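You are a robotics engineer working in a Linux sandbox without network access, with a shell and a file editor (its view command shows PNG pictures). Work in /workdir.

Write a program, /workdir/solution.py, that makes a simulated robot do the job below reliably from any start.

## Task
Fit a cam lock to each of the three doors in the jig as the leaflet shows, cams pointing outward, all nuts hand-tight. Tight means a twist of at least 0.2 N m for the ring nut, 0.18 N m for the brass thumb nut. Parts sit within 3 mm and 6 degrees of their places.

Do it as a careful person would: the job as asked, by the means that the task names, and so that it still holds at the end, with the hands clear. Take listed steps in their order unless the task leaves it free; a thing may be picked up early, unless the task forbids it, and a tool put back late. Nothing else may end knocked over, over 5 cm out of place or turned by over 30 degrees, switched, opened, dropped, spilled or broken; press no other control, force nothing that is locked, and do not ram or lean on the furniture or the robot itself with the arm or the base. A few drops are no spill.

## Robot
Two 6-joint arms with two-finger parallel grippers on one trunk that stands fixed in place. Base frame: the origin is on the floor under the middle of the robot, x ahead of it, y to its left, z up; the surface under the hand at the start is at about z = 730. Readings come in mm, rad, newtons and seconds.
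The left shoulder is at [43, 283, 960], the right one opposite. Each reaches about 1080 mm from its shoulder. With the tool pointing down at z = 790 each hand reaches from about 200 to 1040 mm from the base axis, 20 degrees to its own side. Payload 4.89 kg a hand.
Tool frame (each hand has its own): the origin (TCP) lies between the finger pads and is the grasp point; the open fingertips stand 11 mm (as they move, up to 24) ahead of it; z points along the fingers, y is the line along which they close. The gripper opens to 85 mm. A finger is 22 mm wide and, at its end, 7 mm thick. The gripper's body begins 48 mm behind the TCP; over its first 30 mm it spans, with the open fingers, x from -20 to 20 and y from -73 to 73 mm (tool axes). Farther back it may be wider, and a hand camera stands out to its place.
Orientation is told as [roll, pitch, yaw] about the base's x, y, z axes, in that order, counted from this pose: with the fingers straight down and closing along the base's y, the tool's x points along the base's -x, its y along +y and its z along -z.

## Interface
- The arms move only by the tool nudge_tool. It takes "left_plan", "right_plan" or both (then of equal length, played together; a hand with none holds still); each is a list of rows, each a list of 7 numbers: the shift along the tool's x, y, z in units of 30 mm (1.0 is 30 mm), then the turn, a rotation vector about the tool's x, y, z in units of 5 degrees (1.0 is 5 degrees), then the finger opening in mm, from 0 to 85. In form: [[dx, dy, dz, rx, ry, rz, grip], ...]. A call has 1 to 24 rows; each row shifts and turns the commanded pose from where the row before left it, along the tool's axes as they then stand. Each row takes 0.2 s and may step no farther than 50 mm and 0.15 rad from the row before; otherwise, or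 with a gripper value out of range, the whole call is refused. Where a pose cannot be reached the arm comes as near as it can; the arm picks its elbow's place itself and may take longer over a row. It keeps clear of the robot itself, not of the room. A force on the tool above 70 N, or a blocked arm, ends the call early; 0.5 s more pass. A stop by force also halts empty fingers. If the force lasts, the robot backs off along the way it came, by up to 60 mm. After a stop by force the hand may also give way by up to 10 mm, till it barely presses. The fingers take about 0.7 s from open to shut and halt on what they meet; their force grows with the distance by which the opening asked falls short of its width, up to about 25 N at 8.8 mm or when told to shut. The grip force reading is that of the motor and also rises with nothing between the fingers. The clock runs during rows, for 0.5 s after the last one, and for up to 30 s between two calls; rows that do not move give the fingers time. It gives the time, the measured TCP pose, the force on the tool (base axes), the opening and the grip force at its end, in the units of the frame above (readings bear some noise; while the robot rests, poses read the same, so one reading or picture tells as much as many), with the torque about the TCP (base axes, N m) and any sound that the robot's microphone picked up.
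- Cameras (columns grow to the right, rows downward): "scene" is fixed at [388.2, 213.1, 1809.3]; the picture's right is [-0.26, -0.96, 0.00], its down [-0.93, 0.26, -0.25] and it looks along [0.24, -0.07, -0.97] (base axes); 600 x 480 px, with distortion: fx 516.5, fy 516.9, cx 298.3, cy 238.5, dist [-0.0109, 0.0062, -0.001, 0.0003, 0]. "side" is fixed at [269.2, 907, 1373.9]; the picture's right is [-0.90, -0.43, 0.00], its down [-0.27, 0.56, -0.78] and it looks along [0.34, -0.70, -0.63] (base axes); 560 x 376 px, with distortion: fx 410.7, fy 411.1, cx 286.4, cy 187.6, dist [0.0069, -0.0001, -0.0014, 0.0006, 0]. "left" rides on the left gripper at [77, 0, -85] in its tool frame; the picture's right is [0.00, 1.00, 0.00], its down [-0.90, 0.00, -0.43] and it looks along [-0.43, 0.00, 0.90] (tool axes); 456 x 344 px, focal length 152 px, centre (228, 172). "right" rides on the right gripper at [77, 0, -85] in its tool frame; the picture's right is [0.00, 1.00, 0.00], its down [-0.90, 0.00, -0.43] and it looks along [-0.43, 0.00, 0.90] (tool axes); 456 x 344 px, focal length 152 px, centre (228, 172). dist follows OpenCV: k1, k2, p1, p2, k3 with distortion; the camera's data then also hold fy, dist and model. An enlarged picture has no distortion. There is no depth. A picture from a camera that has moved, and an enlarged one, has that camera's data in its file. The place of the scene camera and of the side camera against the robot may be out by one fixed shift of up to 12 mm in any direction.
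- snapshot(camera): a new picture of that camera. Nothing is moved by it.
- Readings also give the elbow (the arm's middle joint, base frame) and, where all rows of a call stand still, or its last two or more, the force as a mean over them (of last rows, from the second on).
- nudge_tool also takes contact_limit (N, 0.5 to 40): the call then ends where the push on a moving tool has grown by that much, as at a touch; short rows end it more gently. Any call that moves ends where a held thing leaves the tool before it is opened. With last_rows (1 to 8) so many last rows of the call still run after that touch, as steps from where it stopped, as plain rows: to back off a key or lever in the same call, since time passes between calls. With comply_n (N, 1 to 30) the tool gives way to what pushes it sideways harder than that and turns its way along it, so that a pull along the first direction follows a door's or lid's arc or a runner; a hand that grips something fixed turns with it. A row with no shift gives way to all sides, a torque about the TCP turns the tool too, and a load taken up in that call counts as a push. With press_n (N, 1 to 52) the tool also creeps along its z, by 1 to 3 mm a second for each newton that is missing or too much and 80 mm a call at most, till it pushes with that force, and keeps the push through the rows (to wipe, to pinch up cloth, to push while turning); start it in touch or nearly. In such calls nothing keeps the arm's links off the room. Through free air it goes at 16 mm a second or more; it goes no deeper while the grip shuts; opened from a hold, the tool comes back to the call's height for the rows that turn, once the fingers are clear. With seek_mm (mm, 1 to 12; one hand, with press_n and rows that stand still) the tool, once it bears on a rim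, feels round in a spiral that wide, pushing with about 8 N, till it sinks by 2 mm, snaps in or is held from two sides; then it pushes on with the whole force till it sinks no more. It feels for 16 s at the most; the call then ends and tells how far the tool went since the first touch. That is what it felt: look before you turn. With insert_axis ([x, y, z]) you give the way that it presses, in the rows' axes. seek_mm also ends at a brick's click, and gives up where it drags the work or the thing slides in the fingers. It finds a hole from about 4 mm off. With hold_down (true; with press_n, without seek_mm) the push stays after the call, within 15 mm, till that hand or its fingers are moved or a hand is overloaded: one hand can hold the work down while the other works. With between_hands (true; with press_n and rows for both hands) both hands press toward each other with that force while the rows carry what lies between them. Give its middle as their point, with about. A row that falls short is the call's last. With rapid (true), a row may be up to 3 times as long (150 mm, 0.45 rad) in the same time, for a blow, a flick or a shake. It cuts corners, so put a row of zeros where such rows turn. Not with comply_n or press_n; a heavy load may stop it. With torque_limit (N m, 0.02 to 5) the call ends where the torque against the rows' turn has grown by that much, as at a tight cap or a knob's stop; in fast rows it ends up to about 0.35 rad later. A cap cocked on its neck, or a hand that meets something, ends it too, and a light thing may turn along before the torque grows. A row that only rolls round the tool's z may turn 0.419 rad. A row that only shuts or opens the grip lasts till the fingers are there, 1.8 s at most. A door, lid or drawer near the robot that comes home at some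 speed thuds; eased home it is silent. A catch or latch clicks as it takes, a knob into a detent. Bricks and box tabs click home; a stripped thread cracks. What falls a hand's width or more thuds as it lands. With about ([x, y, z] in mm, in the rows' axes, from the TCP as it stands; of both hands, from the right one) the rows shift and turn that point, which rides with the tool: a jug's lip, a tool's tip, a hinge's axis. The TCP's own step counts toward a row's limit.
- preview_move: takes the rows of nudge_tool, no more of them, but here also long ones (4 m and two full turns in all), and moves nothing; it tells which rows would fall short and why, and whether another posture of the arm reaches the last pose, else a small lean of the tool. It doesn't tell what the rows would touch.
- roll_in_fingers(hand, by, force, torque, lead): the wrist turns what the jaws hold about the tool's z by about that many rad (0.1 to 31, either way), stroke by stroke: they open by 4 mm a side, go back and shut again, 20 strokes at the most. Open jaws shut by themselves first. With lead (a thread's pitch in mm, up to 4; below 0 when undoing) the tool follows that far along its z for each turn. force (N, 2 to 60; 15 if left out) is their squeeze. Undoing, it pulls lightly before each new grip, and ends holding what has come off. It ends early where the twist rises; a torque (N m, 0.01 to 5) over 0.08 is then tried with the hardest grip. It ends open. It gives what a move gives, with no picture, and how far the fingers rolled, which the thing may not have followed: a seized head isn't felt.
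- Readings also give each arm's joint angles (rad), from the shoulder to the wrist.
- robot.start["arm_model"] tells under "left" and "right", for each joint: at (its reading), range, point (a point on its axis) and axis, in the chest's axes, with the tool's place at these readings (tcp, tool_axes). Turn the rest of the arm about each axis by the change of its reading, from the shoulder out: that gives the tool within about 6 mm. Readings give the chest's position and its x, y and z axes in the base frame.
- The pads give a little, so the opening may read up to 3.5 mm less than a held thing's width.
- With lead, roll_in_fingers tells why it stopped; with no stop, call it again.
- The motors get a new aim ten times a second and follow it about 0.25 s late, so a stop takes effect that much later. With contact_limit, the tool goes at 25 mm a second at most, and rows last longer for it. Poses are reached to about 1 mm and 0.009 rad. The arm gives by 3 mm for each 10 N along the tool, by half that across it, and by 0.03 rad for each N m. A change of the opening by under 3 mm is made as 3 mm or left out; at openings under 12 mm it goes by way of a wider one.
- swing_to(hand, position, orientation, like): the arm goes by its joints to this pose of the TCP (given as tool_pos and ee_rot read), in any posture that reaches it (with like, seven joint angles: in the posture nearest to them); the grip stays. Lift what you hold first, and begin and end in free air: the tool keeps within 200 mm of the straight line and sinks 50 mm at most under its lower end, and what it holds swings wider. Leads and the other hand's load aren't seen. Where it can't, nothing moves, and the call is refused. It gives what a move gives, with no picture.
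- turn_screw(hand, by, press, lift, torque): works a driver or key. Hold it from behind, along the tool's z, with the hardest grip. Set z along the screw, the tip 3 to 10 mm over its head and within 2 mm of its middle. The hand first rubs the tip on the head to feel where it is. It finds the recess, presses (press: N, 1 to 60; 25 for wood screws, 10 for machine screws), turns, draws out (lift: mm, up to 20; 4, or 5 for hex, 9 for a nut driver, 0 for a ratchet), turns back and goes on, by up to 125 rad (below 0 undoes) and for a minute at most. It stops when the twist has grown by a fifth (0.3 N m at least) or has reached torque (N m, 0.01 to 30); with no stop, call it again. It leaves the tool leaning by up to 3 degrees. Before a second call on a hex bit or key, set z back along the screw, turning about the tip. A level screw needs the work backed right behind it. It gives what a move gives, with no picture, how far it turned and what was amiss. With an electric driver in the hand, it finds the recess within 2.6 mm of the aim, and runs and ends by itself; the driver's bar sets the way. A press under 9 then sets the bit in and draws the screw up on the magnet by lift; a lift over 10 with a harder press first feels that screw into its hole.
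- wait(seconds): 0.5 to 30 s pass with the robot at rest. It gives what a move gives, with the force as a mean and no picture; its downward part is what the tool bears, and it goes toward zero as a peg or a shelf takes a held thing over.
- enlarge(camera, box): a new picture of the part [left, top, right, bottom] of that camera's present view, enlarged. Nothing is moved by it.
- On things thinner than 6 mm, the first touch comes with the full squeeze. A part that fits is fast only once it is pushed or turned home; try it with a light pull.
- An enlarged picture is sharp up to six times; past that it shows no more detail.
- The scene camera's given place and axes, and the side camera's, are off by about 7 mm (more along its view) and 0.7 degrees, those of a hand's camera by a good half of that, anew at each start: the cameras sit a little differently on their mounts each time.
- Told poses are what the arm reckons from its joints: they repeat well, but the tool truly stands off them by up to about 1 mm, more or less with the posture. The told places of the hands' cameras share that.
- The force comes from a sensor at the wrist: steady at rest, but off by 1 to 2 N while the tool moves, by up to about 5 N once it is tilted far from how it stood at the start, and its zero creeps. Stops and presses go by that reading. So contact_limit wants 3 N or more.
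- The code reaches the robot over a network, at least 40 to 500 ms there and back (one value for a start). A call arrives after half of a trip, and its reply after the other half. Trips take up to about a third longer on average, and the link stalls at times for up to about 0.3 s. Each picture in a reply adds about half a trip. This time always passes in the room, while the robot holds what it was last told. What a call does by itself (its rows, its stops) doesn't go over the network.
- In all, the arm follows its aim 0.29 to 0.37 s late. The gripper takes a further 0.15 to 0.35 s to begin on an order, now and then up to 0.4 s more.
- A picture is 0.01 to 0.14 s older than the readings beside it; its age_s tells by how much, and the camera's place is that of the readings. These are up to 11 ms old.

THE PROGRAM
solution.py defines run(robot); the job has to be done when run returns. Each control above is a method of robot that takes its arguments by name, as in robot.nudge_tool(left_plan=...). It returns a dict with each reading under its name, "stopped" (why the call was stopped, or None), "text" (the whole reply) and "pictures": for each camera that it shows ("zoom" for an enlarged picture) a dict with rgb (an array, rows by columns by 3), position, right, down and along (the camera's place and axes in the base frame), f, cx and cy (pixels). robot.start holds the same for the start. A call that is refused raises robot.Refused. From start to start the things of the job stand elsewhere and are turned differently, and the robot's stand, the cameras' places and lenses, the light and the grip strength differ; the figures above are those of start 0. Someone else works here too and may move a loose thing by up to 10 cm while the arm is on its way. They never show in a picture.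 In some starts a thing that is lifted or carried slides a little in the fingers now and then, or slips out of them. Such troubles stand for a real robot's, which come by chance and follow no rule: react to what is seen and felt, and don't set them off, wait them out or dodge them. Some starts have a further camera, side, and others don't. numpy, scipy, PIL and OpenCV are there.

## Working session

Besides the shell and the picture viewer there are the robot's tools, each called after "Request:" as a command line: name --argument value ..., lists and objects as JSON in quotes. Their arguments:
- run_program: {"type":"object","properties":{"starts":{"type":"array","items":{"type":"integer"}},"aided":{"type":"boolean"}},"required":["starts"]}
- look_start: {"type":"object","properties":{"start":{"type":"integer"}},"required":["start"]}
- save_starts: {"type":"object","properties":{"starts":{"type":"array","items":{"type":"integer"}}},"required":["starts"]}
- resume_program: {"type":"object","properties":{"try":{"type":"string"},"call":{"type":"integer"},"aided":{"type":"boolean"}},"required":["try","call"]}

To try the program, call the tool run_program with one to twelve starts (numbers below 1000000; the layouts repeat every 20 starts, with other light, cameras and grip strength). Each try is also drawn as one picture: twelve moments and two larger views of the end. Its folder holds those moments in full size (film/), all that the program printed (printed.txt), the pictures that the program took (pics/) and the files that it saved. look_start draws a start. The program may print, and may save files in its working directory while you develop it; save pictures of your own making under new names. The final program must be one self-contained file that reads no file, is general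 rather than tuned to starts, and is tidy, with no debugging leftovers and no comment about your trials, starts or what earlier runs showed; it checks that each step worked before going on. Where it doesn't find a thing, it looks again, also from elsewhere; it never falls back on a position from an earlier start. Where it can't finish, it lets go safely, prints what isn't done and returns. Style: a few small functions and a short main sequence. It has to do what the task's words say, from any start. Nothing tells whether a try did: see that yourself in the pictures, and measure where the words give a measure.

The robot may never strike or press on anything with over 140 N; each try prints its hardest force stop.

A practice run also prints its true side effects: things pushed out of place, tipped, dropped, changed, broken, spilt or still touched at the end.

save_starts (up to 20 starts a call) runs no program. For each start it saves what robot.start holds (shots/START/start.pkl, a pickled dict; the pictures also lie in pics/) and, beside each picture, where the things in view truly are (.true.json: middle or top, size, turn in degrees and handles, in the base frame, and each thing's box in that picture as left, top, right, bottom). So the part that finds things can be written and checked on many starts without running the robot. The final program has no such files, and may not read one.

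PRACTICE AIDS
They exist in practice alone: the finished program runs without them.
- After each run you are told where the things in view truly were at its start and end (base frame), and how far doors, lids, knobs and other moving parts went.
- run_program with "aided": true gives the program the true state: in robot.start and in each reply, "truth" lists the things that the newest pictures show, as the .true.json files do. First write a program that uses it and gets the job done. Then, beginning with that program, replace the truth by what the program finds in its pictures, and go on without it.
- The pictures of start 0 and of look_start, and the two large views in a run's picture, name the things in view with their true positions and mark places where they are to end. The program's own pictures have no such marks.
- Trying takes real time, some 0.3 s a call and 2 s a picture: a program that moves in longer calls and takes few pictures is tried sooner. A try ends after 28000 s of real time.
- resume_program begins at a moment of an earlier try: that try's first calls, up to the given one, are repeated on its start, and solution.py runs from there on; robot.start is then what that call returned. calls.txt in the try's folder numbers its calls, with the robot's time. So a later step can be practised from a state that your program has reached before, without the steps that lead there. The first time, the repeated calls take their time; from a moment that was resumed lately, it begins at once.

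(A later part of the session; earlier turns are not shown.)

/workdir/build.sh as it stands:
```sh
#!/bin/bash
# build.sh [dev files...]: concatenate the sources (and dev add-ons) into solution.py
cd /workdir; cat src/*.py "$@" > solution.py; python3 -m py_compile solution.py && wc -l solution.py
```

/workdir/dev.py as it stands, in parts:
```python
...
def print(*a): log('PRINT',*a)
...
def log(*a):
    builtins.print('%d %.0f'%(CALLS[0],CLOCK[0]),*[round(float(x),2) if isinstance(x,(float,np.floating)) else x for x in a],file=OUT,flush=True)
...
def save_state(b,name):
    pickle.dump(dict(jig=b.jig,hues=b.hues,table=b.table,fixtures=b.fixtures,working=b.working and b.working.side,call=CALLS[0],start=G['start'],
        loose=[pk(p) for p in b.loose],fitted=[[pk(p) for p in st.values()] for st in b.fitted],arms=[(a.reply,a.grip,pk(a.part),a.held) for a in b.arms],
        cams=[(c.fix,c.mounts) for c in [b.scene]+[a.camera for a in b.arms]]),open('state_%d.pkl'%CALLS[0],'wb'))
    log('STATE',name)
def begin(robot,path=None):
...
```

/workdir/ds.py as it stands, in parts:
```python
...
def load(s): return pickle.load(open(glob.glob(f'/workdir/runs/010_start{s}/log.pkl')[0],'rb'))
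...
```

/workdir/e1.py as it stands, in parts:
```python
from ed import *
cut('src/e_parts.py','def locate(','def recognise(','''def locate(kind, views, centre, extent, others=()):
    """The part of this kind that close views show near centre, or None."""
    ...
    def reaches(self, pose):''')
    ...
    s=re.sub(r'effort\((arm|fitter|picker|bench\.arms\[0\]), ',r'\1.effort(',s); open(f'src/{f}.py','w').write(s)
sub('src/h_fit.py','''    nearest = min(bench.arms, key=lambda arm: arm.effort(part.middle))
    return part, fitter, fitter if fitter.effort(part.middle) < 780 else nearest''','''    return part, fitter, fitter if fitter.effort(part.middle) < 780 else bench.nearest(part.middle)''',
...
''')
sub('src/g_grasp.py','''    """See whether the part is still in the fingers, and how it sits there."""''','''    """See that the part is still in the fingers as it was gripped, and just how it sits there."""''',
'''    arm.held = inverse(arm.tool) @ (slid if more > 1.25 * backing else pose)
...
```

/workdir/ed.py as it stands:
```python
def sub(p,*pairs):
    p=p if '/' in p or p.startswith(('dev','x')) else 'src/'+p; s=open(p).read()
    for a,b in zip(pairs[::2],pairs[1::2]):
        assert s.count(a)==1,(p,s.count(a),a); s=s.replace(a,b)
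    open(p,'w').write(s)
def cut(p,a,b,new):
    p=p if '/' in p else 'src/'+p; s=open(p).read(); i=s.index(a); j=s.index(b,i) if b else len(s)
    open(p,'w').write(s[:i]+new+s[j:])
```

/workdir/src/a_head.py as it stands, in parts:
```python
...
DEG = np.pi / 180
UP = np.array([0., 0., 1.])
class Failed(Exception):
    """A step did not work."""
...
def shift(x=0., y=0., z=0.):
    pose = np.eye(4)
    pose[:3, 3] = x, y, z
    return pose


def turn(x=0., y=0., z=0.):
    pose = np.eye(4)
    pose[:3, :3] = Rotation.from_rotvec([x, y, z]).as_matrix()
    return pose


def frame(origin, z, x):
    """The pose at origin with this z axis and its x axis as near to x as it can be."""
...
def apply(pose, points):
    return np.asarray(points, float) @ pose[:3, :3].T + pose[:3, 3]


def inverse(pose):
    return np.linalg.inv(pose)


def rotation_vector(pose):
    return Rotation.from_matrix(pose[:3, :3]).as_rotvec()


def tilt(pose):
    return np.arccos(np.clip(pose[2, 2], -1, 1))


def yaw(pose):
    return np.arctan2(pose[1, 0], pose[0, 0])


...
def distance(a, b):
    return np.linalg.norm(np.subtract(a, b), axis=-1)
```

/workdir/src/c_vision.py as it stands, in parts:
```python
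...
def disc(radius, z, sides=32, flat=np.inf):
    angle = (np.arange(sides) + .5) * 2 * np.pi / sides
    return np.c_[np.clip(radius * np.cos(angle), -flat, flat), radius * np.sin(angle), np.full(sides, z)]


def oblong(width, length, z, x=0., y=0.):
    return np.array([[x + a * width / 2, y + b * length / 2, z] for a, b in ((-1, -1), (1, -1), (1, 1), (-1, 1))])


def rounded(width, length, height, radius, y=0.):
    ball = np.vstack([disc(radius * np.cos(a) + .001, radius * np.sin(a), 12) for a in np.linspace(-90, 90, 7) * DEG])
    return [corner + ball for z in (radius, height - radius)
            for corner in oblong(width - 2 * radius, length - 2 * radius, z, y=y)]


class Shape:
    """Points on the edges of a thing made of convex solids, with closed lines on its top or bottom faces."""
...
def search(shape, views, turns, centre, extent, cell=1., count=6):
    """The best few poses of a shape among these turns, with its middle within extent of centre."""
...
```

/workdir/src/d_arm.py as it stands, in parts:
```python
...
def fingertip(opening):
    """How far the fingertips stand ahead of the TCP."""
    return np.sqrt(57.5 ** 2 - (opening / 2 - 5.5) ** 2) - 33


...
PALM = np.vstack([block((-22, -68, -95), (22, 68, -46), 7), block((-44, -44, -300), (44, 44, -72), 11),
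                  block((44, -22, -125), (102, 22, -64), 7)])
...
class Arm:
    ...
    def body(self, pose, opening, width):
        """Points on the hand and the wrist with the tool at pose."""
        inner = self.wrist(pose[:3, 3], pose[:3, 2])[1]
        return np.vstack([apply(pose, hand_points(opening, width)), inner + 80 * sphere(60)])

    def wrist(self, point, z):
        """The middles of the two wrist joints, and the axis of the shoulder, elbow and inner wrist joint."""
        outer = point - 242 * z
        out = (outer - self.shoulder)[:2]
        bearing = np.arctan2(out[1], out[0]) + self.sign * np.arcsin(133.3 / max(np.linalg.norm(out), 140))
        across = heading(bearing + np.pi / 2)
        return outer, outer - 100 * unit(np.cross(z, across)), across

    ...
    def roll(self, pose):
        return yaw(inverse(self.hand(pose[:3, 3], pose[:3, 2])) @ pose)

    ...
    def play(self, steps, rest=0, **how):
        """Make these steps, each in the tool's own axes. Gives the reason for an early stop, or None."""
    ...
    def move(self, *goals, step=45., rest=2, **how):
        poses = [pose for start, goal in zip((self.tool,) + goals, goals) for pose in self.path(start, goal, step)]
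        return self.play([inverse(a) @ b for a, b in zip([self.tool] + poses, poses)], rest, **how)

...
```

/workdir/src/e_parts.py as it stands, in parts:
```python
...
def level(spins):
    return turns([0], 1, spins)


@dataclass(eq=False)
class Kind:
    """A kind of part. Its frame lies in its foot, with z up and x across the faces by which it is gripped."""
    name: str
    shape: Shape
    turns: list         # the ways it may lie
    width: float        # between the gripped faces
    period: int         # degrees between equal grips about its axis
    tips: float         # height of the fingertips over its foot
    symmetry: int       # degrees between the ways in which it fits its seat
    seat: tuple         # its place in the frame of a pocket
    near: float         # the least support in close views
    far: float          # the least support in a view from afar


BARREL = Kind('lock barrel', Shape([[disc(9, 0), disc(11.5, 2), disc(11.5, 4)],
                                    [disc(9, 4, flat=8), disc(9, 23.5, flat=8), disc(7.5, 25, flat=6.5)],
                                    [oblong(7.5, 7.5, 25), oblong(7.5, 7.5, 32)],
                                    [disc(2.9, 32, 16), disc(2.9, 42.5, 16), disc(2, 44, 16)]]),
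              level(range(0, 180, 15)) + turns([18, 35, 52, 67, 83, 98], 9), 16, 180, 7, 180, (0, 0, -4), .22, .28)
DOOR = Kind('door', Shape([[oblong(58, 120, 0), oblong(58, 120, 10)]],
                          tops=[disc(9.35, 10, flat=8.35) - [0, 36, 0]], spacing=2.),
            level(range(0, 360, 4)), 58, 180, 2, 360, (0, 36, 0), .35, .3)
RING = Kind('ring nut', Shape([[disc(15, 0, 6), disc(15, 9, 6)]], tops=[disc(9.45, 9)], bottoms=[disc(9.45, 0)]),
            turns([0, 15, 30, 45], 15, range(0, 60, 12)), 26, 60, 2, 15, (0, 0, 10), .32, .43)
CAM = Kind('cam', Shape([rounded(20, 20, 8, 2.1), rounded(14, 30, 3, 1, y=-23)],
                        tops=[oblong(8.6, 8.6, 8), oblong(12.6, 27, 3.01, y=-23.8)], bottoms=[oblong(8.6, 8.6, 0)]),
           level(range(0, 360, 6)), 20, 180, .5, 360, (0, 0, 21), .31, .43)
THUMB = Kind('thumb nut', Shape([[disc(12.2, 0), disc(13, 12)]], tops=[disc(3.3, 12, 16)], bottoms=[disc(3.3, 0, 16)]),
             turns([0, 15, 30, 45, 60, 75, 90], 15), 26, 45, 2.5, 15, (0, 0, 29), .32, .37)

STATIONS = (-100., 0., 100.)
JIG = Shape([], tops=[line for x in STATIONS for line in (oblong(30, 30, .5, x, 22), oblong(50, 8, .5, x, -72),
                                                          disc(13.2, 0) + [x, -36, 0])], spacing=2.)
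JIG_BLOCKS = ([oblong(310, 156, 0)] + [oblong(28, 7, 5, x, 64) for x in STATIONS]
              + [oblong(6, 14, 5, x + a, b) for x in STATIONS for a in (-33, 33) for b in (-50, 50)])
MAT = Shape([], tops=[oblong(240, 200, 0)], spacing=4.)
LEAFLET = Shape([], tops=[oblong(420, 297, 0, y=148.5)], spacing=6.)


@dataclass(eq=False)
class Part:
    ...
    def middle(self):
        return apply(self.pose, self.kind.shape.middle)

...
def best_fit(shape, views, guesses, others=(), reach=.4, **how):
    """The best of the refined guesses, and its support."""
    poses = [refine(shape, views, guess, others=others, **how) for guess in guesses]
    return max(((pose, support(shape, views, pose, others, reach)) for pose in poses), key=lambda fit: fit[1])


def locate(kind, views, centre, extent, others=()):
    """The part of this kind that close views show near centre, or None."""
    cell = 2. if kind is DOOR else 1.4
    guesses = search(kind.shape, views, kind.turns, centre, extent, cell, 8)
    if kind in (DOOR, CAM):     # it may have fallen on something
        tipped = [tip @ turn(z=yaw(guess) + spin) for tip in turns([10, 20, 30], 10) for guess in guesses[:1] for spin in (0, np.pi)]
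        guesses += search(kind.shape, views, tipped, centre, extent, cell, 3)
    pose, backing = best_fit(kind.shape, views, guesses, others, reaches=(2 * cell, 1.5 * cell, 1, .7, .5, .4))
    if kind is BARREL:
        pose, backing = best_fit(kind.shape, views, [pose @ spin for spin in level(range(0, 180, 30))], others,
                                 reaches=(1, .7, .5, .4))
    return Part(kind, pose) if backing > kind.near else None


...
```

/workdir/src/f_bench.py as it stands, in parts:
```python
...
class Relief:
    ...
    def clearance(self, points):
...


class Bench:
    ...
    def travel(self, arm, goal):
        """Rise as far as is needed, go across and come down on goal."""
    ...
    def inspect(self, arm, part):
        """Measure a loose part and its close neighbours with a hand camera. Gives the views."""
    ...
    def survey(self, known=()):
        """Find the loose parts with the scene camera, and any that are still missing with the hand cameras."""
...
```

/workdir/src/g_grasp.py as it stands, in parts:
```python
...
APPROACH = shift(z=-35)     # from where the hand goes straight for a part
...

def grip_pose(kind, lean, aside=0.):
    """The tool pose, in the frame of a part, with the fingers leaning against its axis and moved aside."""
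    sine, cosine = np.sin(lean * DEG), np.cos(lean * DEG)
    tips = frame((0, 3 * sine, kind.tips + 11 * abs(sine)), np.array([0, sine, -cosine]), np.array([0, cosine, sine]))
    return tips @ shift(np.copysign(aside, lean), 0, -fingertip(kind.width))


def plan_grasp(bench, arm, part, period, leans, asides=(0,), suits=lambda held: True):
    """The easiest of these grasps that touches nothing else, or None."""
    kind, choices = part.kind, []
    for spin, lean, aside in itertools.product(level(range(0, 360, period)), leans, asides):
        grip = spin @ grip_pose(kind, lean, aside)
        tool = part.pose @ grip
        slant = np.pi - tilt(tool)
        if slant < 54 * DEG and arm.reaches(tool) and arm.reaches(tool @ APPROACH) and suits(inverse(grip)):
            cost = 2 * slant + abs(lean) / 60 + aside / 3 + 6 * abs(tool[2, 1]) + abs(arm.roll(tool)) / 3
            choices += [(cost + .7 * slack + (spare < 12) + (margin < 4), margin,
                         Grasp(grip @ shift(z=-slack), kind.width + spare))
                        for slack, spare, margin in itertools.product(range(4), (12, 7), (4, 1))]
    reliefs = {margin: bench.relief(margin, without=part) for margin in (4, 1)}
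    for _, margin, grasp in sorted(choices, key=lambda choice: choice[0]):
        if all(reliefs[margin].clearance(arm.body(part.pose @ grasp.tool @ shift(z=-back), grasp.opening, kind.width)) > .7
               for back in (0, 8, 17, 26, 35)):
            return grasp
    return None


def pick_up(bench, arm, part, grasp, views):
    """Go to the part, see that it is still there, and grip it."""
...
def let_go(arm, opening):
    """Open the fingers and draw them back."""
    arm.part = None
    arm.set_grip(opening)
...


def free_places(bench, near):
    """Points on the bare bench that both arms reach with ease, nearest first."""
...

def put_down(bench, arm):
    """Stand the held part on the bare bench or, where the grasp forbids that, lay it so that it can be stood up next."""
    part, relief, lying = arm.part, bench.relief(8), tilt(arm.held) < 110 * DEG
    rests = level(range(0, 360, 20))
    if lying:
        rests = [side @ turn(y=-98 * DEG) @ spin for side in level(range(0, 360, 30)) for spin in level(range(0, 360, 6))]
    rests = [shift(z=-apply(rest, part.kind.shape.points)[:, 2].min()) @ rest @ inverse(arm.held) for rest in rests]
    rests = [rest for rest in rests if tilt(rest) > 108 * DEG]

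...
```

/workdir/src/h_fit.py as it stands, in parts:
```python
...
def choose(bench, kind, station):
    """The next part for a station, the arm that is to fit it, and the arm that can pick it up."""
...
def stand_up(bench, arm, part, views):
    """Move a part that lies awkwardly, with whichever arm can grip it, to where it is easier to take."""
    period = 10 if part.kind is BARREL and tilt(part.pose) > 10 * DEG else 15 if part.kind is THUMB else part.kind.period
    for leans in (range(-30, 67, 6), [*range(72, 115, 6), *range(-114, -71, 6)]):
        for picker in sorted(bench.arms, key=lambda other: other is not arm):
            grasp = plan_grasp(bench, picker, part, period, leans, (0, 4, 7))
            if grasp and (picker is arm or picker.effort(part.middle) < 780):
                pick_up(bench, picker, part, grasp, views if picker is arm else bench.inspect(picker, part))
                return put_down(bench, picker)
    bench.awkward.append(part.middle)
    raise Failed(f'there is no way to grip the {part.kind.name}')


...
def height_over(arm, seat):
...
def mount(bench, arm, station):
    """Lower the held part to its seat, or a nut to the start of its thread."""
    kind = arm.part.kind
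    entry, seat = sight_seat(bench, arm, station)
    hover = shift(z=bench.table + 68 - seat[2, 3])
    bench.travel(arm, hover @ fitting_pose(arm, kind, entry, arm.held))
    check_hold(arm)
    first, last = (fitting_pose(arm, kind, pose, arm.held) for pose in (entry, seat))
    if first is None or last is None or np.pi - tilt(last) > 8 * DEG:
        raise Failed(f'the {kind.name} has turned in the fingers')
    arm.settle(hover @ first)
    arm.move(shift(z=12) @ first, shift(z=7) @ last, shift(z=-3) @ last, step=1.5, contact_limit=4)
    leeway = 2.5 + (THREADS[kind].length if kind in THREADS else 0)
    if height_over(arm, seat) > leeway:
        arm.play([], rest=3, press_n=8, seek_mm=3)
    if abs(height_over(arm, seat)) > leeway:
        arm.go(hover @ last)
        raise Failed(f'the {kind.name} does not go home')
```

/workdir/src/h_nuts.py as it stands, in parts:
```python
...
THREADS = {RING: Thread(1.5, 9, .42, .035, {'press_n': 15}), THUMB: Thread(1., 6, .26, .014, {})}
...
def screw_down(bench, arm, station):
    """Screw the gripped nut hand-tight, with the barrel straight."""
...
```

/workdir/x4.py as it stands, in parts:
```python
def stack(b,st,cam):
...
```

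```bash
cd /workdir && python3 - <<'E'
from ed import *
cut('e_parts.py','@dataclass(eq=False)\nclass Kind','STATIONS =','''@dataclass(eq=False)
class Kind:
    """A kind of part. Its frame lies in its foot, with z up and x across the faces by which it is gripped."""
    name: str
    shape: Shape
    turns: list         # the ways in which it usually lies
    falls: list         # further ways after a fall, counted from the heading of the likeliest usual one
    width: float        # between the gripped faces
    period: int         # degrees between equal grips about its axis
    tips: float         # height of the fingertips over its foot
    symmetry: int       # degrees between the ways in which it fits its seat
    seat: tuple         # its place in the frame of a pocket
    near: float         # the least support in close views
    far: float          # the least support in a view from afar


BARREL = Kind(
    'lock barrel',
    Shape([[disc(9, 0), disc(11.5, 2), disc(11.5, 4)], [disc(9, 4, flat=8), disc(9, 23.5, flat=8), disc(7.5, 25, flat=6.5)],
           [oblong(7.5, 7.5, 25), oblong(7.5, 7.5, 32)], [disc(2.9, 32, 16), disc(2.9, 42.5, 16), disc(2, 44, 16)]]),
    turns=level(range(0, 180, 15)) + turns([18, 35, 52, 67, 83, 98], 9), falls=[],
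    width=16, period=180, tips=7, symmetry=180, seat=(0, 0, -4), near=.22, far=.28)
DOOR = Kind(
    'door',
    Shape([[oblong(58, 120, 0), oblong(58, 120, 10)]], tops=[disc(9.35, 10, flat=8.35) - [0, 36, 0]], spacing=2.),
    turns=level(range(0, 360, 4)), falls=turns([10, 20, 30], 10, (0, 180)),
    width=58, period=180, tips=2, symmetry=360, seat=(0, 36, 0), near=.35, far=.3)
RING = Kind(
    'ring nut',
    Shape([[disc(15, 0, 6), disc(15, 9, 6)]], tops=[disc(9.45, 9)], bottoms=[disc(9.45, 0)]),
    turns=turns([0, 15, 30, 45], 15, range(0, 60, 12)), falls=turns([90], 15, range(0, 60, 12)),
    width=26, period=60, tips=2, symmetry=15, seat=(0, 0, 10), near=.32, far=.43)
CAM = Kind(
    'cam',
    Shape([rounded(20, 20, 8, 2.1), rounded(14, 30, 3, 1, y=-23)],
          tops=[oblong(8.6, 8.6, 8), oblong(12.6, 27, 3.01, y=-23.8)], bottoms=[oblong(8.6, 8.6, 0), oblong(12.6, 27, -.01, y=-23.8)]),
    turns=level(range(0, 360, 6)),
    falls=DOOR.falls + [spin @ turn(y=roll * DEG) for spin in level([-6, 0, 6, 174, 180, 186]) for roll in (90, 180, 270)],
    width=20, period=180, tips=.5, symmetry=360, seat=(0, 0, 21), near=.31, far=.43)
THUMB = Kind(
    'thumb nut',
    Shape([[disc(13, 3), disc(13, 12)]], tops=[disc(3.3, 12, 16)], bottoms=[disc(3.3, 0, 16)]),
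    turns=turns(range(0, 91, 15), 15), falls=turns(range(90, 181, 15), 15),
    width=26, period=45, tips=2.5, symmetry=15, seat=(0, 0, 29), near=.32, far=.37)

''')
cut('e_parts.py','    if kind in (DOOR, CAM):     # it may','    pose, backing = best_fit(kind.shape, views, guesses, others, reaches=(2 * cell','''    if kind.falls:
        guesses += search(kind.shape, views, turn(z=yaw(guesses[0])) @ kind.falls, centre, extent, cell, 3)
''')
cut('g_grasp.py','def grip_pose(','def plan_grasp(','''def grip_pose(kind, lean, aside=0.):
    """The tool pose, in the frame of a part, with the fingers leaning against its axis and moved aside."""
    sine, cosine = np.sin(lean * DEG), np.cos(lean * DEG)
    beyond, height = 3 * sine, kind.tips + 11 * abs(sine)
    if abs(lean) > 120:     # from its foot's side
        beyond, height = 8 * sine, 2 * kind.shape.middle[2] - height
    tips = frame((0, beyond, height), np.array([0, sine, -cosine]), np.array([0, cosine, sine]))
    return tips @ shift(np.copysign(aside, lean), 0, -fingertip(kind.width))


''')
cut('g_grasp.py','def put_down(',None,'''def attitudes(kind, held):
    """The turns in which to let go of a part that is held so, and whether it is a barrel that has to stay lying."""
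    lean, closing = np.pi - tilt(held), inverse(held)[:3, 1]
    if kind is BARREL and lean > 70 * DEG:
        return [side @ turn(y=-98 * DEG) @ spin for side in level(range(0, 360, 30)) for spin in level(range(0, 360, 6))], True
    tip = 0 if kind in (BARREL, DOOR) else np.pi if lean > 155 * DEG else np.clip(lean - 36 * DEG, 0, 60 * DEG)
    tipped = max((turn(*closing * angle) for angle in (tip, -tip)), key=lambda way: tilt(way @ inverse(held)))
    return level(range(0, 360, 20)) @ tipped, False     # a flat part settles on its foot from up to 60 degrees


def put_down(bench, arm):
    """Set the held part on the bare bench: upright if the grasp allows it, else so that the next grasp does."""
    part, relief, opening = arm.part, bench.relief(8), arm.part.kind.width + 14
    ways, lying = attitudes(part.kind, arm.held)
    rests = [shift(z=-apply(way, part.kind.shape.points)[:, 2].min()) @ way @ inverse(arm.held) for way in ways]
    rests = [rest for rest in rests if tilt(rest) > (108 if lying else 88) * DEG]
    rests = [shift(z=max(4 - apply(rest, PALM)[:, 2].min(), 0)) @ rest for rest in rests]

    def possible(goal):
        placed, tools = goal @ arm.held, [goal]
        if lying:
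            tools.append(frame(apply(placed, 25 * UP) + 20 * UP, -.7 * placed[:3, 2] - UP, UP))
        return (all(arm.reaches(pose) for tool in tools for pose in (tool, shift(z=90) @ tool, tool @ APPROACH))
                and relief.clearance(apply(placed, part.kind.shape.points)) > -4
                and all(relief.clearance(arm.body(pose, opening, part.kind.width)) > -4
                        for tool in tools for pose in (tool, tool @ APPROACH)))

    def bother(goal):
        return (np.linalg.norm(rotation_vector(inverse(arm.tool) @ goal)) + abs(arm.roll(goal)) / 2 - 20 * tilt(goal)
                + goal[2, 3] / 5 + 2 * abs(arm.wrist(goal[:3, 3], goal[:3, 2])[2] @ goal[:3, 2]))
    goals = (goal for place in free_places(bench, arm.tool[:3, 3])
             for goal in sorted((shift(*place) @ rest for rest in rests), key=bother) if possible(goal))
    goal = next(goals, None)
    if goal is None:
        raise Failed(f'there is no room for the {part.kind.name}')
    bench.travel(arm, shift(z=16) @ goal)
    arm.move(shift(z=-min(apply(goal, PALM)[:, 2].min() - bench.table - 4, 8)) @ goal, step=2, contact_limit=4)
    part.pose = arm.tool @ arm.held
    bench.loose.append(part)
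    let_go(arm, opening)
''')
sub('h_fit.py','''    for leans in (range(-30, 67, 6), [*range(72, 115, 6), *range(-114, -71, 6)]):
''','''    upright, sideways = range(-30, 67, 6), [*range(72, 115, 6), *range(-114, -71, 6)]
    for leans in (upright, sideways) if part.kind in (BARREL, DOOR) else (upright, sideways, [138], [144], [162, 180, -162]):
''','''    leeway = 2.5 + (THREADS[kind].length if kind in THREADS else 0)
    if height_over(arm, seat) > leeway:
        arm.play([], rest=3, press_n=8, seek_mm=3)
    if abs(height_over(arm, seat)) > leeway:
''','''    expected = THREADS[kind].length if kind in THREADS else 0
    if height_over(arm, seat) > expected + 2.5:
        arm.play([], rest=3, press_n=8, seek_mm=3)
    if abs(height_over(arm, seat) - expected) > 2.5:
''')
E
cat x5.py; ls runs/023_start118/state_* | tail -3; awk '$1>=1350 && $1<=1356' runs/023_start118/calls.txt | cut -c1-100
```

```text
def run(robot):
    b=begin(robot,'/workdir/runs/019_start66/state_456.pkl')
    try:
        arm=b.working; screw_down(b,arm,1); let_go(arm,38); log(stack(b,1,arm.side))
        b.fitted[1][THUMB]=look_at_station(b,THUMB,1)
        for kind in (RING,CAM): fit(b,kind,2)
    except Exception: log(traceback.format_exc())
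runs/023_start118/state_832.pkl
runs/023_start118/state_867.pkl
runs/023_start118/state_980.pkl
1350 2362.2 s nudge_tool
1351 2365.4 s nudge_tool
1352 2367.3 s nudge_tool
1353 2368.9 s nudge_tool
1354 2371.8 s nudge_tool
1355 2372.1 s enlarge
1356 2374.1 s nudge_tool
```

```bash
cd /workdir && python3 - <<'E'
from ed import *
cut('g_grasp.py','def attitudes(','    def possible(goal):','''def release_poses(kind, held, lying):
    """The tool poses, over a point of the bench, in which to let go of a part that is held so."""
    def resting(ways):
        return [shift(z=-apply(way, kind.shape.points)[:, 2].min()) @ way @ inverse(held) for way in ways]
    if lying:
        ways = [side @ turn(y=-98 * DEG) @ spin for side in level(range(0, 360, 30)) for spin in level(range(0, 360, 6))]
        return [pose for pose in resting(ways) if tilt(pose) > 108 * DEG]
    lean, closing = np.pi - tilt(held), inverse(held)[:3, 1]
    tip = np.clip(lean - 36 * DEG, 0, 0 if kind in (BARREL, DOOR) else 60 * DEG)        # a flat part settles on its foot
    tips = [turn(*closing * angle) for angle in ((tip, -tip) if lean < 155 * DEG else (np.pi,))]
    poses = resting(level(range(0, 360, 20)) @ max(tips, key=lambda way: tilt(way @ inverse(held))))
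    return [shift(z=max(4 - apply(pose, PALM)[:, 2].min(), 0)) @ pose for pose in poses]


def put_down(bench, arm):
    """Set the held part on the bare bench: upright if the grasp allows it, else so that the next grasp does."""
    part, relief, opening = arm.part, bench.relief(8), arm.part.kind.width + 14
    lying = part.kind is BARREL and tilt(arm.held) < 110 * DEG
    rests = release_poses(part.kind, arm.held, lying)

''')
sub('g_grasp.py',"                + goal[2, 3] / 5 + 2 * abs(","                + 2 * abs(")
E
grep -E "STATE|DONE" runs/023_start113/out.txt | cut -c1-60 | head -16; grep -E "locate (ring|cam|thumb)" runs/023_start113/out.txt | cut -c1-90 | head -20
```

```text
250 360 STATE bearings
285 413 DONE lock barrel 0 barrel z768 y-1
285 413 STATE done
339 507 DONE lock barrel 1 barrel z768 y0
339 507 STATE done
407 635 DONE lock barrel 2 barrel z768 y-1
407 635 STATE done
439 684 DONE door 0 barrel z768 y-1 door z756 y0
439 684 STATE done
470 731 DONE door 1 barrel z768 y0 door z756 y0
470 731 STATE done
504 784 DONE door 2 barrel z768 y-1 door z756 y0
504 784 STATE done
589 969 DONE ring nut 0 barrel z768 y1 door z756 y-1 ring z7
589 969 STATE done
730 1196 DONE ring nut 1 barrel z768 y0 door z756 y-1 ring z
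77 111 locate cam NONE [0.25]
83 117 locate cam NONE [0.27]
89 124 locate cam NONE [0.27]
95 130 locate cam NONE [0.27]
101 141 locate cam NONE [0.26]
107 151 locate cam NONE [0.27]
113 157 locate cam NONE [0.25]
119 165 locate cam NONE [0.2]
207 310 locate cam NONE [0.28]
213 317 locate cam NONE [0.25]
219 324 locate cam NONE [0.31]
225 330 locate cam NONE [0.24]
231 339 locate cam NONE [0.25]
237 345 locate cam NONE [0.25]
243 351 locate cam NONE [0.27]
249 360 locate cam NONE [0.25]
510 793 locate ring nut [ 726.3 -111.5  742.5] t0.6 y5.7 | true d[-0.3 -0.5 -0.5] y-114.0 
588 969 locate ring nut [602.5 312.2 764.6] t1.2 y17.0 | true d[-0.5 -0.2  0.4] y-43.0 t0 
595 976 locate ring nut NONE [0.21]
603 987 locate ring nut NONE [0.17]
```

```bash
cd /workdir && python3 - <<'E'
from ed import *
sub('e_parts.py','seat=(0, 0, 21), near=.31','seat=(0, 0, 21), near=.34')
E
cat > x6.py <<'E'
def run(robot):
    b=begin(robot,'/workdir/runs/023_start113/state_504.pkl')
    try:
        b.survey()
        for kind in (CAM,THUMB,RING):
            part,fitter,arm=choose(b,kind,0); views=b.inspect(arm,part)
            part.pose=part.pose@shift(z=2*kind.shape.middle[2])@turn(y=np.pi)
            log('FLIPPING',kind.name); stand_up(b,arm,part,views); views=b.inspect(arm,part)
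            if kind is not RING:
                for _ in range(3):
                    if tilt(part.pose)>1: log('FLIPPING BACK'); stand_up(b,arm,part,views); views=b.inspect(arm,part)
        save_state(b,'flipped')
        grasp=plan_grasp(b,fitter,part,60,[0]); pick_up(b,fitter,part,grasp,b.inspect(fitter,part)); mount(b,fitter,0); screw_down(b,fitter,0); let_go(fitter,38); log(stack(b,0,fitter.side))
    except Exception: log(traceback.format_exc())
E
./build.sh dev.py x6.py
```

```text
1522 solution.py
```

Request:
resume_program --try "023_start113" --call 504 --aided true

```text
start 113: the program ran to its end; ended at 848 s after 32 calls; force stops 0; side effects: none; picture: runs/024_start113/film.png
truly, at the start (base frame, mm): door jig middle [644.0, 214.0, 742.0], turned -86.0 degrees; lock barrel middle [707.0, -18.0, 760.0], turned -90.0 degrees; red pigeonhole door middle [572.0, 547.0, 752.0], turned -80.0 degrees; lock cam middle [646.0, -18.0, 749.0], turned -90.0 degrees; lock barrel middle [687.0, 50.0, 748.0], turned 16.0 degrees; yellow pigeonhole door middle [587.0, 461.0, 752.0], turned -80.0 degrees; lock cam middle [646.0, -80.0, 749.0], turned -90.0 degrees; lock barrel middle [641.0, -213.0, 738.0], turned -102.0 degrees; blue pigeonhole door middle [557.0, 634.0, 752.0], turned -80.0 degrees; lock cam middle [646.0, -142.0, 749.0], turned -90.0 degrees; ring nut middle [577.0, 9.0, 742.0], turned -15.0 degrees; brass thumb nut middle [509.0, -6.0, 744.0], turned -95.0 degrees; ring nut middle [577.0, -80.0, 742.0], turned -90.0 degrees; brass thumb nut middle [525.0, -94.0, 744.0], turned -55.0 degrees; ring nut middle [726.0, -112.0, 742.0], turned -114.0 degrees; brass thumb nut middle [508.0, -165.0, 744.0], turned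 163.0 degrees
truly, at the end (base frame, mm): door jig middle [644.0, 214.0, 742.0], turned -86.0 degrees; lock barrel middle [602.0, 312.0, 768.0], turned -87.0 degrees; red pigeonhole door middle [638.0, 315.0, 756.0], turned -86.0 degrees; lock cam middle [455.0, -78.0, 734.0], turned 145.0 degrees; lock barrel middle [608.0, 212.0, 768.0], turned -86.0 degrees; yellow pigeonhole door middle [644.0, 214.0, 756.0], turned -86.0 degrees; lock cam middle [646.0, -80.0, 749.0], turned -90.0 degrees; lock barrel middle [615.0, 112.0, 768.0], turned -87.0 degrees; blue pigeonhole door middle [650.0, 115.0, 756.0], turned -86.0 degrees; lock cam middle [646.0, -142.0, 749.0], turned -90.0 degrees; ring nut middle [577.0, 9.0, 742.0], turned -15.0 degrees; brass thumb nut middle [509.0, -6.0, 744.0], turned -95.0 degrees; ring nut middle [577.0, -80.0, 742.0], turned -90.0 degrees; brass thumb nut middle [525.0, -94.0, 744.0], turned -55.0 degrees; ring nut middle [726.0, -112.0, 742.0], turned -114.0 degrees; brass thumb nut middle [508.0, -165.0, 744.0], turned 163.0 degrees
```

```bash
cd /workdir; cut -c1-200 runs/024_start113/out.txt; grep -o "'name': 'lock cam'[^}]*" -m1 <(python3 -c "
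import json;print([t for t in json.load(open('shots/13/pics/000_scene.true.json'))['things'] if 'cam' in t['name']])") | head -2
```

```text
511 790 survey 9 missing [] bad []
517 805 locate cam [646.3 -17.9 748.6] t3.0 y-90.5 | true d[-0.3 -0.1  0.4] y-90.0 t0 [0.52]
517 805 FLIPPING cam
517 805 plan left None
517 805 plan right None
517 805 plan left None
517 805 plan right None
517 805 plan left None
517 805 plan right None
517 805 plan left open 32 lean 144 slant 37 roll -27 tip [0.  4.7 1. ]
525 821 picked [649.3 -17.  771.4] F[-0.9 -1.3  1. ] T[ 0.16 -0.06  0.14] w19.9/29
528 835   > nudge_tool {'contact_limit': 4} ['stopped in row 8 (left hand): CONTACT']
530 838 put down cam [458.  -61.9 788.8] t60.1 y-40.3 | true d[ -3.  -16.1 -54.8] y145.0 t180
536 848 locate cam NONE [0.19]
536 848 Traceback (most recent call last):
  File "solution.py", line 1516, in run
    log('FLIPPING',kind.name); stand_up(b,arm,part,views); views=b.inspect(arm,part)
                                                                 ~~~~~~~~~^^^^^^^^^^
  File "solution.py", line 921, in inspect
    raise Failed(f'the {part.kind.name} is not where it was seen')
<run_path>.Failed: the cam is not where it was seen

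'name': 'lock cam', 'centre': [646.0, -18.0, 749.0], 'size': [20.0, 48.0, 8.0], 'yaw': -90.0, 'tilt': 0, 'foot_top_z': [745.0, 753.0], 'box': [162, 243, 182, 266]
'name': 'lock cam', 'centre': [646.0, -80.0, 749.0], 'size': [20.0, 48.0, 8.0], 'yaw': -90.0, 'tilt': 0, 'foot_top_z': [745.0, 753.0], 'box': [136, 229, 156, 252]
```

```bash
cd /workdir && ls runs/024_start113/film/ && cat runs/024_start113/calls.txt | tail -14 | tr '\n' ';'
```

```text
00_0s.png
01_43s.png
02_70s.png
03_114s.png
04_165s.png
05_210s.png
06_292s.png
07_365s.png
08_501s.png
09_691s.png
10_772s.png
11_848s.png
523 816.1 s nudge_tool;524 819.1 s nudge_tool;525 820.9 s nudge_tool;526 828.7 s nudge_tool;527 832.6 s nudge_tool;528 834.9 s nudge_tool;529 836.7 s nudge_tool;530 838.1 s nudge_tool;531 843.9 s nudge_tool;532 844.0 s enlarge;533 845.8 s nudge_tool;534 845.9 s enlarge;535 847.7 s nudge_tool;536 847.9 s enlarge;
```

View /workdir/runs/024_start113/film.png

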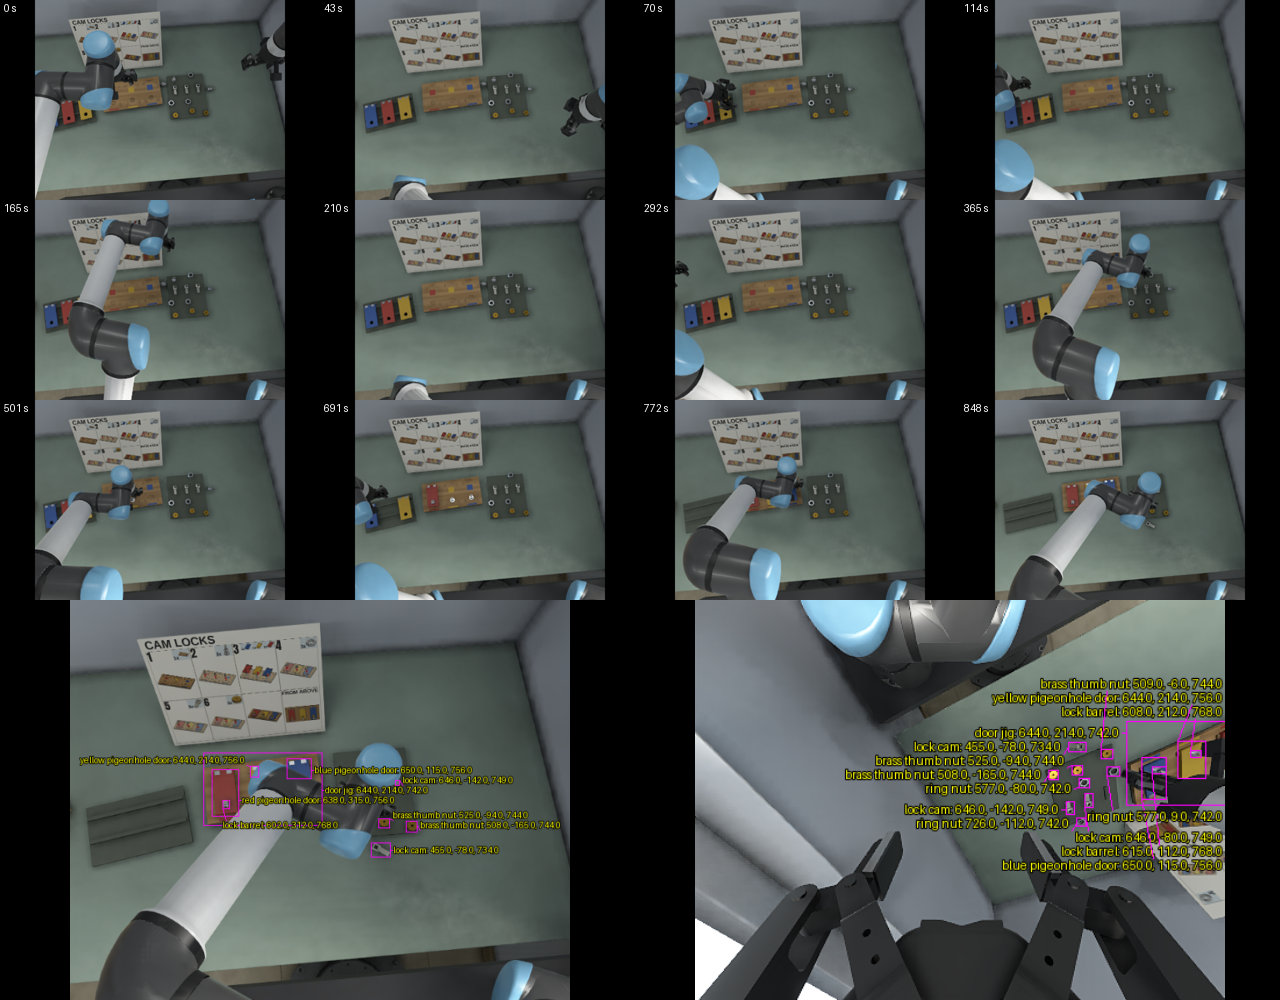

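```bash
cd /workdir && python3 - <<'E'
from ed import *
sub('g_grasp.py',"shift(z=max(4 - apply(pose, PALM)[:, 2].min(), 0))","shift(z=max(9 - apply(pose, PALM)[:, 2].min(), 0))",
"""    arm.move(shift(z=-min(apply(goal, PALM)[:, 2].min() - bench.table - 4, 8)) @ goal, step=2, contact_limit=4)
    part.pose = arm.tool @ arm.held
""","""    arm.move(shift(z=-min(apply(goal, PALM)[:, 2].min() - bench.table - 9, 8)) @ goal, step=2, contact_limit=4)
    part.pose = arm.tool @ arm.held
    part.pose[2, 3] -= max(part.middle[2] - bench.table - part.kind.shape.middle[2], 0)
""")
E
./build.sh dev.py x6.py
```

```text
1523 solution.py
```

Request:
resume_program --try "023_start113" --call 504 --aided true

```text
start 113: the program ran to its end; ended at 846 s after 31 calls; force stops 0; side effects: none; picture: runs/025_start113/film.png
truly, at the start (base frame, mm): door jig middle [644.0, 214.0, 742.0], turned -86.0 degrees; lock barrel middle [707.0, -18.0, 760.0], turned -90.0 degrees; red pigeonhole door middle [572.0, 547.0, 752.0], turned -80.0 degrees; lock cam middle [646.0, -18.0, 749.0], turned -90.0 degrees; lock barrel middle [687.0, 50.0, 748.0], turned 16.0 degrees; yellow pigeonhole door middle [587.0, 461.0, 752.0], turned -80.0 degrees; lock cam middle [646.0, -80.0, 749.0], turned -90.0 degrees; lock barrel middle [641.0, -213.0, 738.0], turned -102.0 degrees; blue pigeonhole door middle [557.0, 634.0, 752.0], turned -80.0 degrees; lock cam middle [646.0, -142.0, 749.0], turned -90.0 degrees; ring nut middle [577.0, 9.0, 742.0], turned -15.0 degrees; brass thumb nut middle [509.0, -6.0, 744.0], turned -95.0 degrees; ring nut middle [577.0, -80.0, 742.0], turned -90.0 degrees; brass thumb nut middle [525.0, -94.0, 744.0], turned -55.0 degrees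; ring nut middle [726.0, -112.0, 742.0], turned -114.0 degrees; brass thumb nut middle [508.0, -165.0, 744.0], turned 163.0 degrees
truly, at the end (base frame, mm): door jig middle [644.0, 214.0, 742.0], turned -86.0 degrees; lock barrel middle [602.0, 312.0, 768.0], turned -87.0 degrees; red pigeonhole door middle [638.0, 315.0, 756.0], turned -86.0 degrees; lock cam middle [445.0, -88.0, 734.0], turned 135.0 degrees; lock barrel middle [608.0, 212.0, 768.0], turned -86.0 degrees; yellow pigeonhole door middle [644.0, 214.0, 756.0], turned -86.0 degrees; lock cam middle [646.0, -80.0, 749.0], turned -90.0 degrees; lock barrel middle [615.0, 112.0, 768.0], turned -87.0 degrees; blue pigeonhole door middle [650.0, 115.0, 756.0], turned -86.0 degrees; lock cam middle [646.0, -142.0, 749.0], turned -90.0 degrees; ring nut middle [577.0, 9.0, 742.0], turned -15.0 degrees; brass thumb nut middle [509.0, -6.0, 744.0], turned -95.0 degrees; ring nut middle [577.0, -80.0, 742.0], turned -90.0 degrees; brass thumb nut middle [525.0, -94.0, 744.0], turned -55.0 degrees; ring nut middle [726.0, -112.0, 742.0], turned -114.0 degrees; brass thumb nut middle [508.0, -165.0, 744.0], turned 163.0 degrees
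```

```bash
cd /workdir; grep -v "plan .* None\|spin" runs/025_start113/out.txt | cut -c1-170
```

```text
511 790 survey 9 missing [] bad []
517 806 locate cam [646.3 -17.8 748.6] t2.9 y-90.5 | true d[-0.3 -0.2  0.4] y-90.0 t0 [0.54]
517 806 FLIPPING cam
517 806 plan left open 32 lean 138 slant 43 roll -26 tip [ 0.   4.7 -0.6]
524 819 picked [648.1 -16.9 771.4] F[-0.7 -1.7  1.3] T[0.21 0.08 0.2 ] w19.9/28
529 836 put down cam [457.5 -62.8 733.8] t60.2 y-40.2 | true d[-12.5 -25.2   0.2] y135.0 t180
535 846 locate cam NONE [0.26]
535 846 Traceback (most recent call last):
  File "solution.py", line 1517, in run
    log('FLIPPING',kind.name); stand_up(b,arm,part,views); views=b.inspect(arm,part)
                                                                 ~~~~~~~~~^^^^^^^^^^
  File "solution.py", line 921, in inspect
    raise Failed(f'the {part.kind.name} is not where it was seen')
<run_path>.Failed: the cam is not where it was seen
```

```bash
cd /workdir && cat > x6.py <<'E'
def refind(b,arm,part):
    try: return part,b.inspect(arm,part)
    except Failed:
        b.survey(); part=min((p for p in b.loose if p.kind is part.kind),key=lambda p:distance(p.middle,part.middle)); return part,b.inspect(arm,part)
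def run(robot):
    b=begin(robot,'/workdir/runs/023_start113/state_504.pkl')
    try:
        b.survey()
        for kind in (CAM,THUMB,RING):
            part,fitter,arm=choose(b,kind,0); views=b.inspect(arm,part)
            part.pose=part.pose@shift(z=2*kind.shape.middle[2])@turn(y=np.pi)
            log('FLIPPING',kind.name); stand_up(b,arm,part,views); part,views=refind(b,arm,part)
            if kind is not RING:
                for _ in range(3):
                    if tilt(part.pose)>1: log('FLIPPING BACK'); stand_up(b,arm,part,views); part,views=refind(b,arm,part)
        save_state(b,'flipped')
        grasp=plan_grasp(b,fitter,part,60,[0]); pick_up(b,fitter,part,grasp,b.inspect(fitter,part)); mount(b,fitter,0); screw_down(b,fitter,0); let_go(fitter,38); log(stack(b,0,fitter.side))
    except Exception: log(traceback.format_exc())
E
./build.sh dev.py x6.py
```

```text
1527 solution.py
```

Request:
resume_program --try "023_start113" --call 504 --aided true

```text
start 113: the program ran to its end; ended at 1194 s after 195 calls; force stops 0; side effects: none; picture: runs/026_start113/film.png
truly, at the start (base frame, mm): door jig middle [644.0, 214.0, 742.0], turned -86.0 degrees; lock barrel middle [707.0, -18.0, 760.0], turned -90.0 degrees; red pigeonhole door middle [572.0, 547.0, 752.0], turned -80.0 degrees; lock cam middle [646.0, -18.0, 749.0], turned -90.0 degrees; lock barrel middle [687.0, 50.0, 748.0], turned 16.0 degrees; yellow pigeonhole door middle [587.0, 461.0, 752.0], turned -80.0 degrees; lock cam middle [646.0, -80.0, 749.0], turned -90.0 degrees; lock barrel middle [641.0, -213.0, 738.0], turned -102.0 degrees; blue pigeonhole door middle [557.0, 634.0, 752.0], turned -80.0 degrees; lock cam middle [646.0, -142.0,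 749.0], turned -90.0 degrees; ring nut middle [577.0, 9.0, 742.0], turned -15.0 degrees; brass thumb nut middle [509.0, -6.0, 744.0], turned -95.0 degrees; ring nut middle [577.0, -80.0, 742.0], turned -90.0 degrees; brass thumb nut middle [525.0, -94.0, 744.0], turned -55.0 degrees; ring nut middle [726.0, -112.0, 742.0], turned -114.0 degrees; brass thumb nut middle [508.0, -165.0, 744.0], turned 163.0 degrees
truly, at the end (base frame, mm): door jig middle [644.0, 214.0, 742.0], turned -86.0 degrees; lock barrel middle [602.0, 312.0, 768.0], turned -87.0 degrees; red pigeonhole door middle [638.0, 314.0, 756.0], turned -87.0 degrees; lock cam middle [450.0, -101.0, 734.0], turned -37.0 degrees; lock barrel middle [608.0, 212.0, 768.0], turned -86.0 degrees; yellow pigeonhole door middle [644.0, 214.0, 756.0], turned -86.0 degrees; lock cam middle [646.0, -80.0, 749.0], turned -90.0 degrees; lock barrel middle [615.0, 112.0, 768.0], turned -87.0 degrees; blue pigeonhole door middle [650.0, 115.0, 756.0], turned -86.0 degrees; lock cam middle [646.0, -142.0, 749.0], turned -90.0 degrees; ring nut middle [602.0, 312.0, 765.0], turned 74.0 degrees; brass thumb nut middle [468.0, -39.0, 736.0], turned -32.0 degrees; ring nut middle [577.0, -80.0, 742.0], turned -90.0 degrees; brass thumb nut middle [525.0, -94.0, 744.0], turned -55.0 degrees; ring nut middle [726.0, -112.0, 742.0], turned -114.0 degrees; brass thumb nut middle [508.0, -165.0, 744.0], turned 163.0 degrees
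```

```bash
cd /workdir; grep -v "plan .* None\|spin" runs/026_start113/out.txt | cut -c1-170
```

```text
511 790 survey 9 missing [] bad []
517 806 locate cam [646.3 -17.8 748.5] t3.4 y-90.6 | true d[-0.3 -0.2  0.5] y-90.0 t0 [0.54]
517 806 FLIPPING cam
517 806 plan left open 32 lean 138 slant 43 roll -26 tip [ 0.   4.7 -0.6]
525 821 picked [648.3 -16.7 770.9] F[-0.7 -1.7  1. ] T[0.22 0.02 0.21] w19.9/28
530 838 put down cam [458.4 -62.8 733.8] t60.2 y-40.0 | true d[  1.6 -21.2   0.2] y132.0 t180
536 848 locate cam [460.4 -84.1 733.7] t176.6 y132.1 | true d[-0.4  0.1  0.3] y132.0 t180 [0.49]
536 848 FLIPPING BACK
536 848 plan left open 32 lean 138 slant 43 roll -99 tip [ 0.   3.3 -2.1]
544 864 picked [460.5 -83.3 757.8] F[ 0.  -2.  -0.1] T[0.26 0.   0.2 ] w19.9/29
549 880 put down cam [458.  -82.8 733.8] t60.2 y-40.1 | true d[ -8.  -18.2   0.2] y-37.0 t0
555 889 locate cam [ 450.3 -100.6  734. ] t2.2 y-36.9 | true d[-0.3 -0.4  0. ] y-37.0 t0 [0.53]
561 896 locate thumb nut [509.3  -6.  743.9] t0.6 y-2.8 | true d[-0.3 -0.   0.1] y-95.0 t0 [0.66]
561 896 FLIPPING thumb nut
561 896 plan left open 38 lean 138 slant 43 roll 2 tip [-4.6 -2.7  2.1]
569 911 picked [500.7   0.9 765.2] F[-0.9 -1.1  1.6] T[0.2  0.04 0.17] w24.4/29
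574 927 put down thumb nut [482.8 -16.  735.8] t60.0 y-178.9 | true d[-15.8 -13.    0.2] y149.0 t180
580 937 locate thumb nut [467.7 -29.  736. ] t180.0 y1.2 | true d[-0.7  0.  -0. ] y149.0 t180 [0.67]
580 937 FLIPPING BACK
580 937 plan left open 38 lean 138 slant 42 roll -7 tip [4.6 2.7 2.1]
588 952 picked [458.2 -23.8 757.7] F[-0.7 -1.7  2.2] T[0.25 0.1  0.16] w26.5/29
593 968 put down thumb nut [461.7 -15.2 735.8] t59.8 y21.0 | true d[  6.3 -23.8   0.2] y-32.0 t0
599 977 locate thumb nut [468.2 -39.1 736. ] t0.2 y-7.0 | true d[-0.2  0.1  0. ] y-32.0 t0 [0.7]
605 983 locate ring nut [577.3   9.  742.5] t1.2 y45.7 | true d[-0.3 -0.  -0.5] y-15.0 t0 [0.76]
605 983 FLIPPING ring nut
605 983 plan left open 38 lean 138 slant 43 roll 18 tip [-0.  -5.4 -0.4]
610 994 picked [569.8  16.5 765.5] F[-0.7 -0.9  1.9] T[0.23 0.05 0.14] w26.0/29
615 1012 put down ring nut [482.7  43.4 734.3] t59.8 y140.1 | true d[ 0.3 -0.4 35.7] y2.0 t120
622 1023 locate ring nut [473.   33.2 734.9] t0.5 y10.9 | true d[10.   9.8 35.1] y2.0 t120 [0.75]
622 1023 STATE flipped
622 1023 plan left open 38 lean 0 slant 1 roll -10 tip [0. 0. 2.]
628 1030 locate ring nut [473.   33.1 734.7] t0.8 y10.9 | true d[10.   9.9 35.3] y2.0 t120 [0.78]
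636 1044 picked [472.9  34.3 756. ] F[ 0.1 -0.6 -0.9] T[0.09 0.01 0.  ] w26.0/29
640 1050 seat [0.35 0.87 0.  ] y0.0 [0.35 0.87 0.  ] y0.0 [0.56]
642 1052 hold [ 0.43 -0.56  0.24] [-0.01  0.25 -0.  ] [0.69, 0.69] w 26.0
647 1063   > nudge_tool {'contact_limit': 4} ['stopped in row 23 (left hand): CONTACT']
647 1063 mounted, gap 9.41 [601.5 312.7 795.3] F[-0.1 -1.3 -0.5] T[ 0.14 -0.01 -0.01] w26.0/29
683 1173   > nudge_tool {'press_n': 4, 'torque_limit': 0.08} ['stopped in row 14 (left hand): the torque grew by the amount asked; the commanded pose is now the measured 
699 1194 Traceback (most recent call last):
  File "solution.py", line 1526, in run
    grasp=plan_grasp(b,fitter,part,60,[0]); pick_up(b,fitter,part,grasp,b.inspect(fitter,part)); mount(b,fitter,0); screw_down(b,fitter,0); let_go(fitter,38); log(stack(b
                                                                                                                                                                   ^^^^^
NameError: name 'stack' is not defined. Did you mean: 'state'?
```

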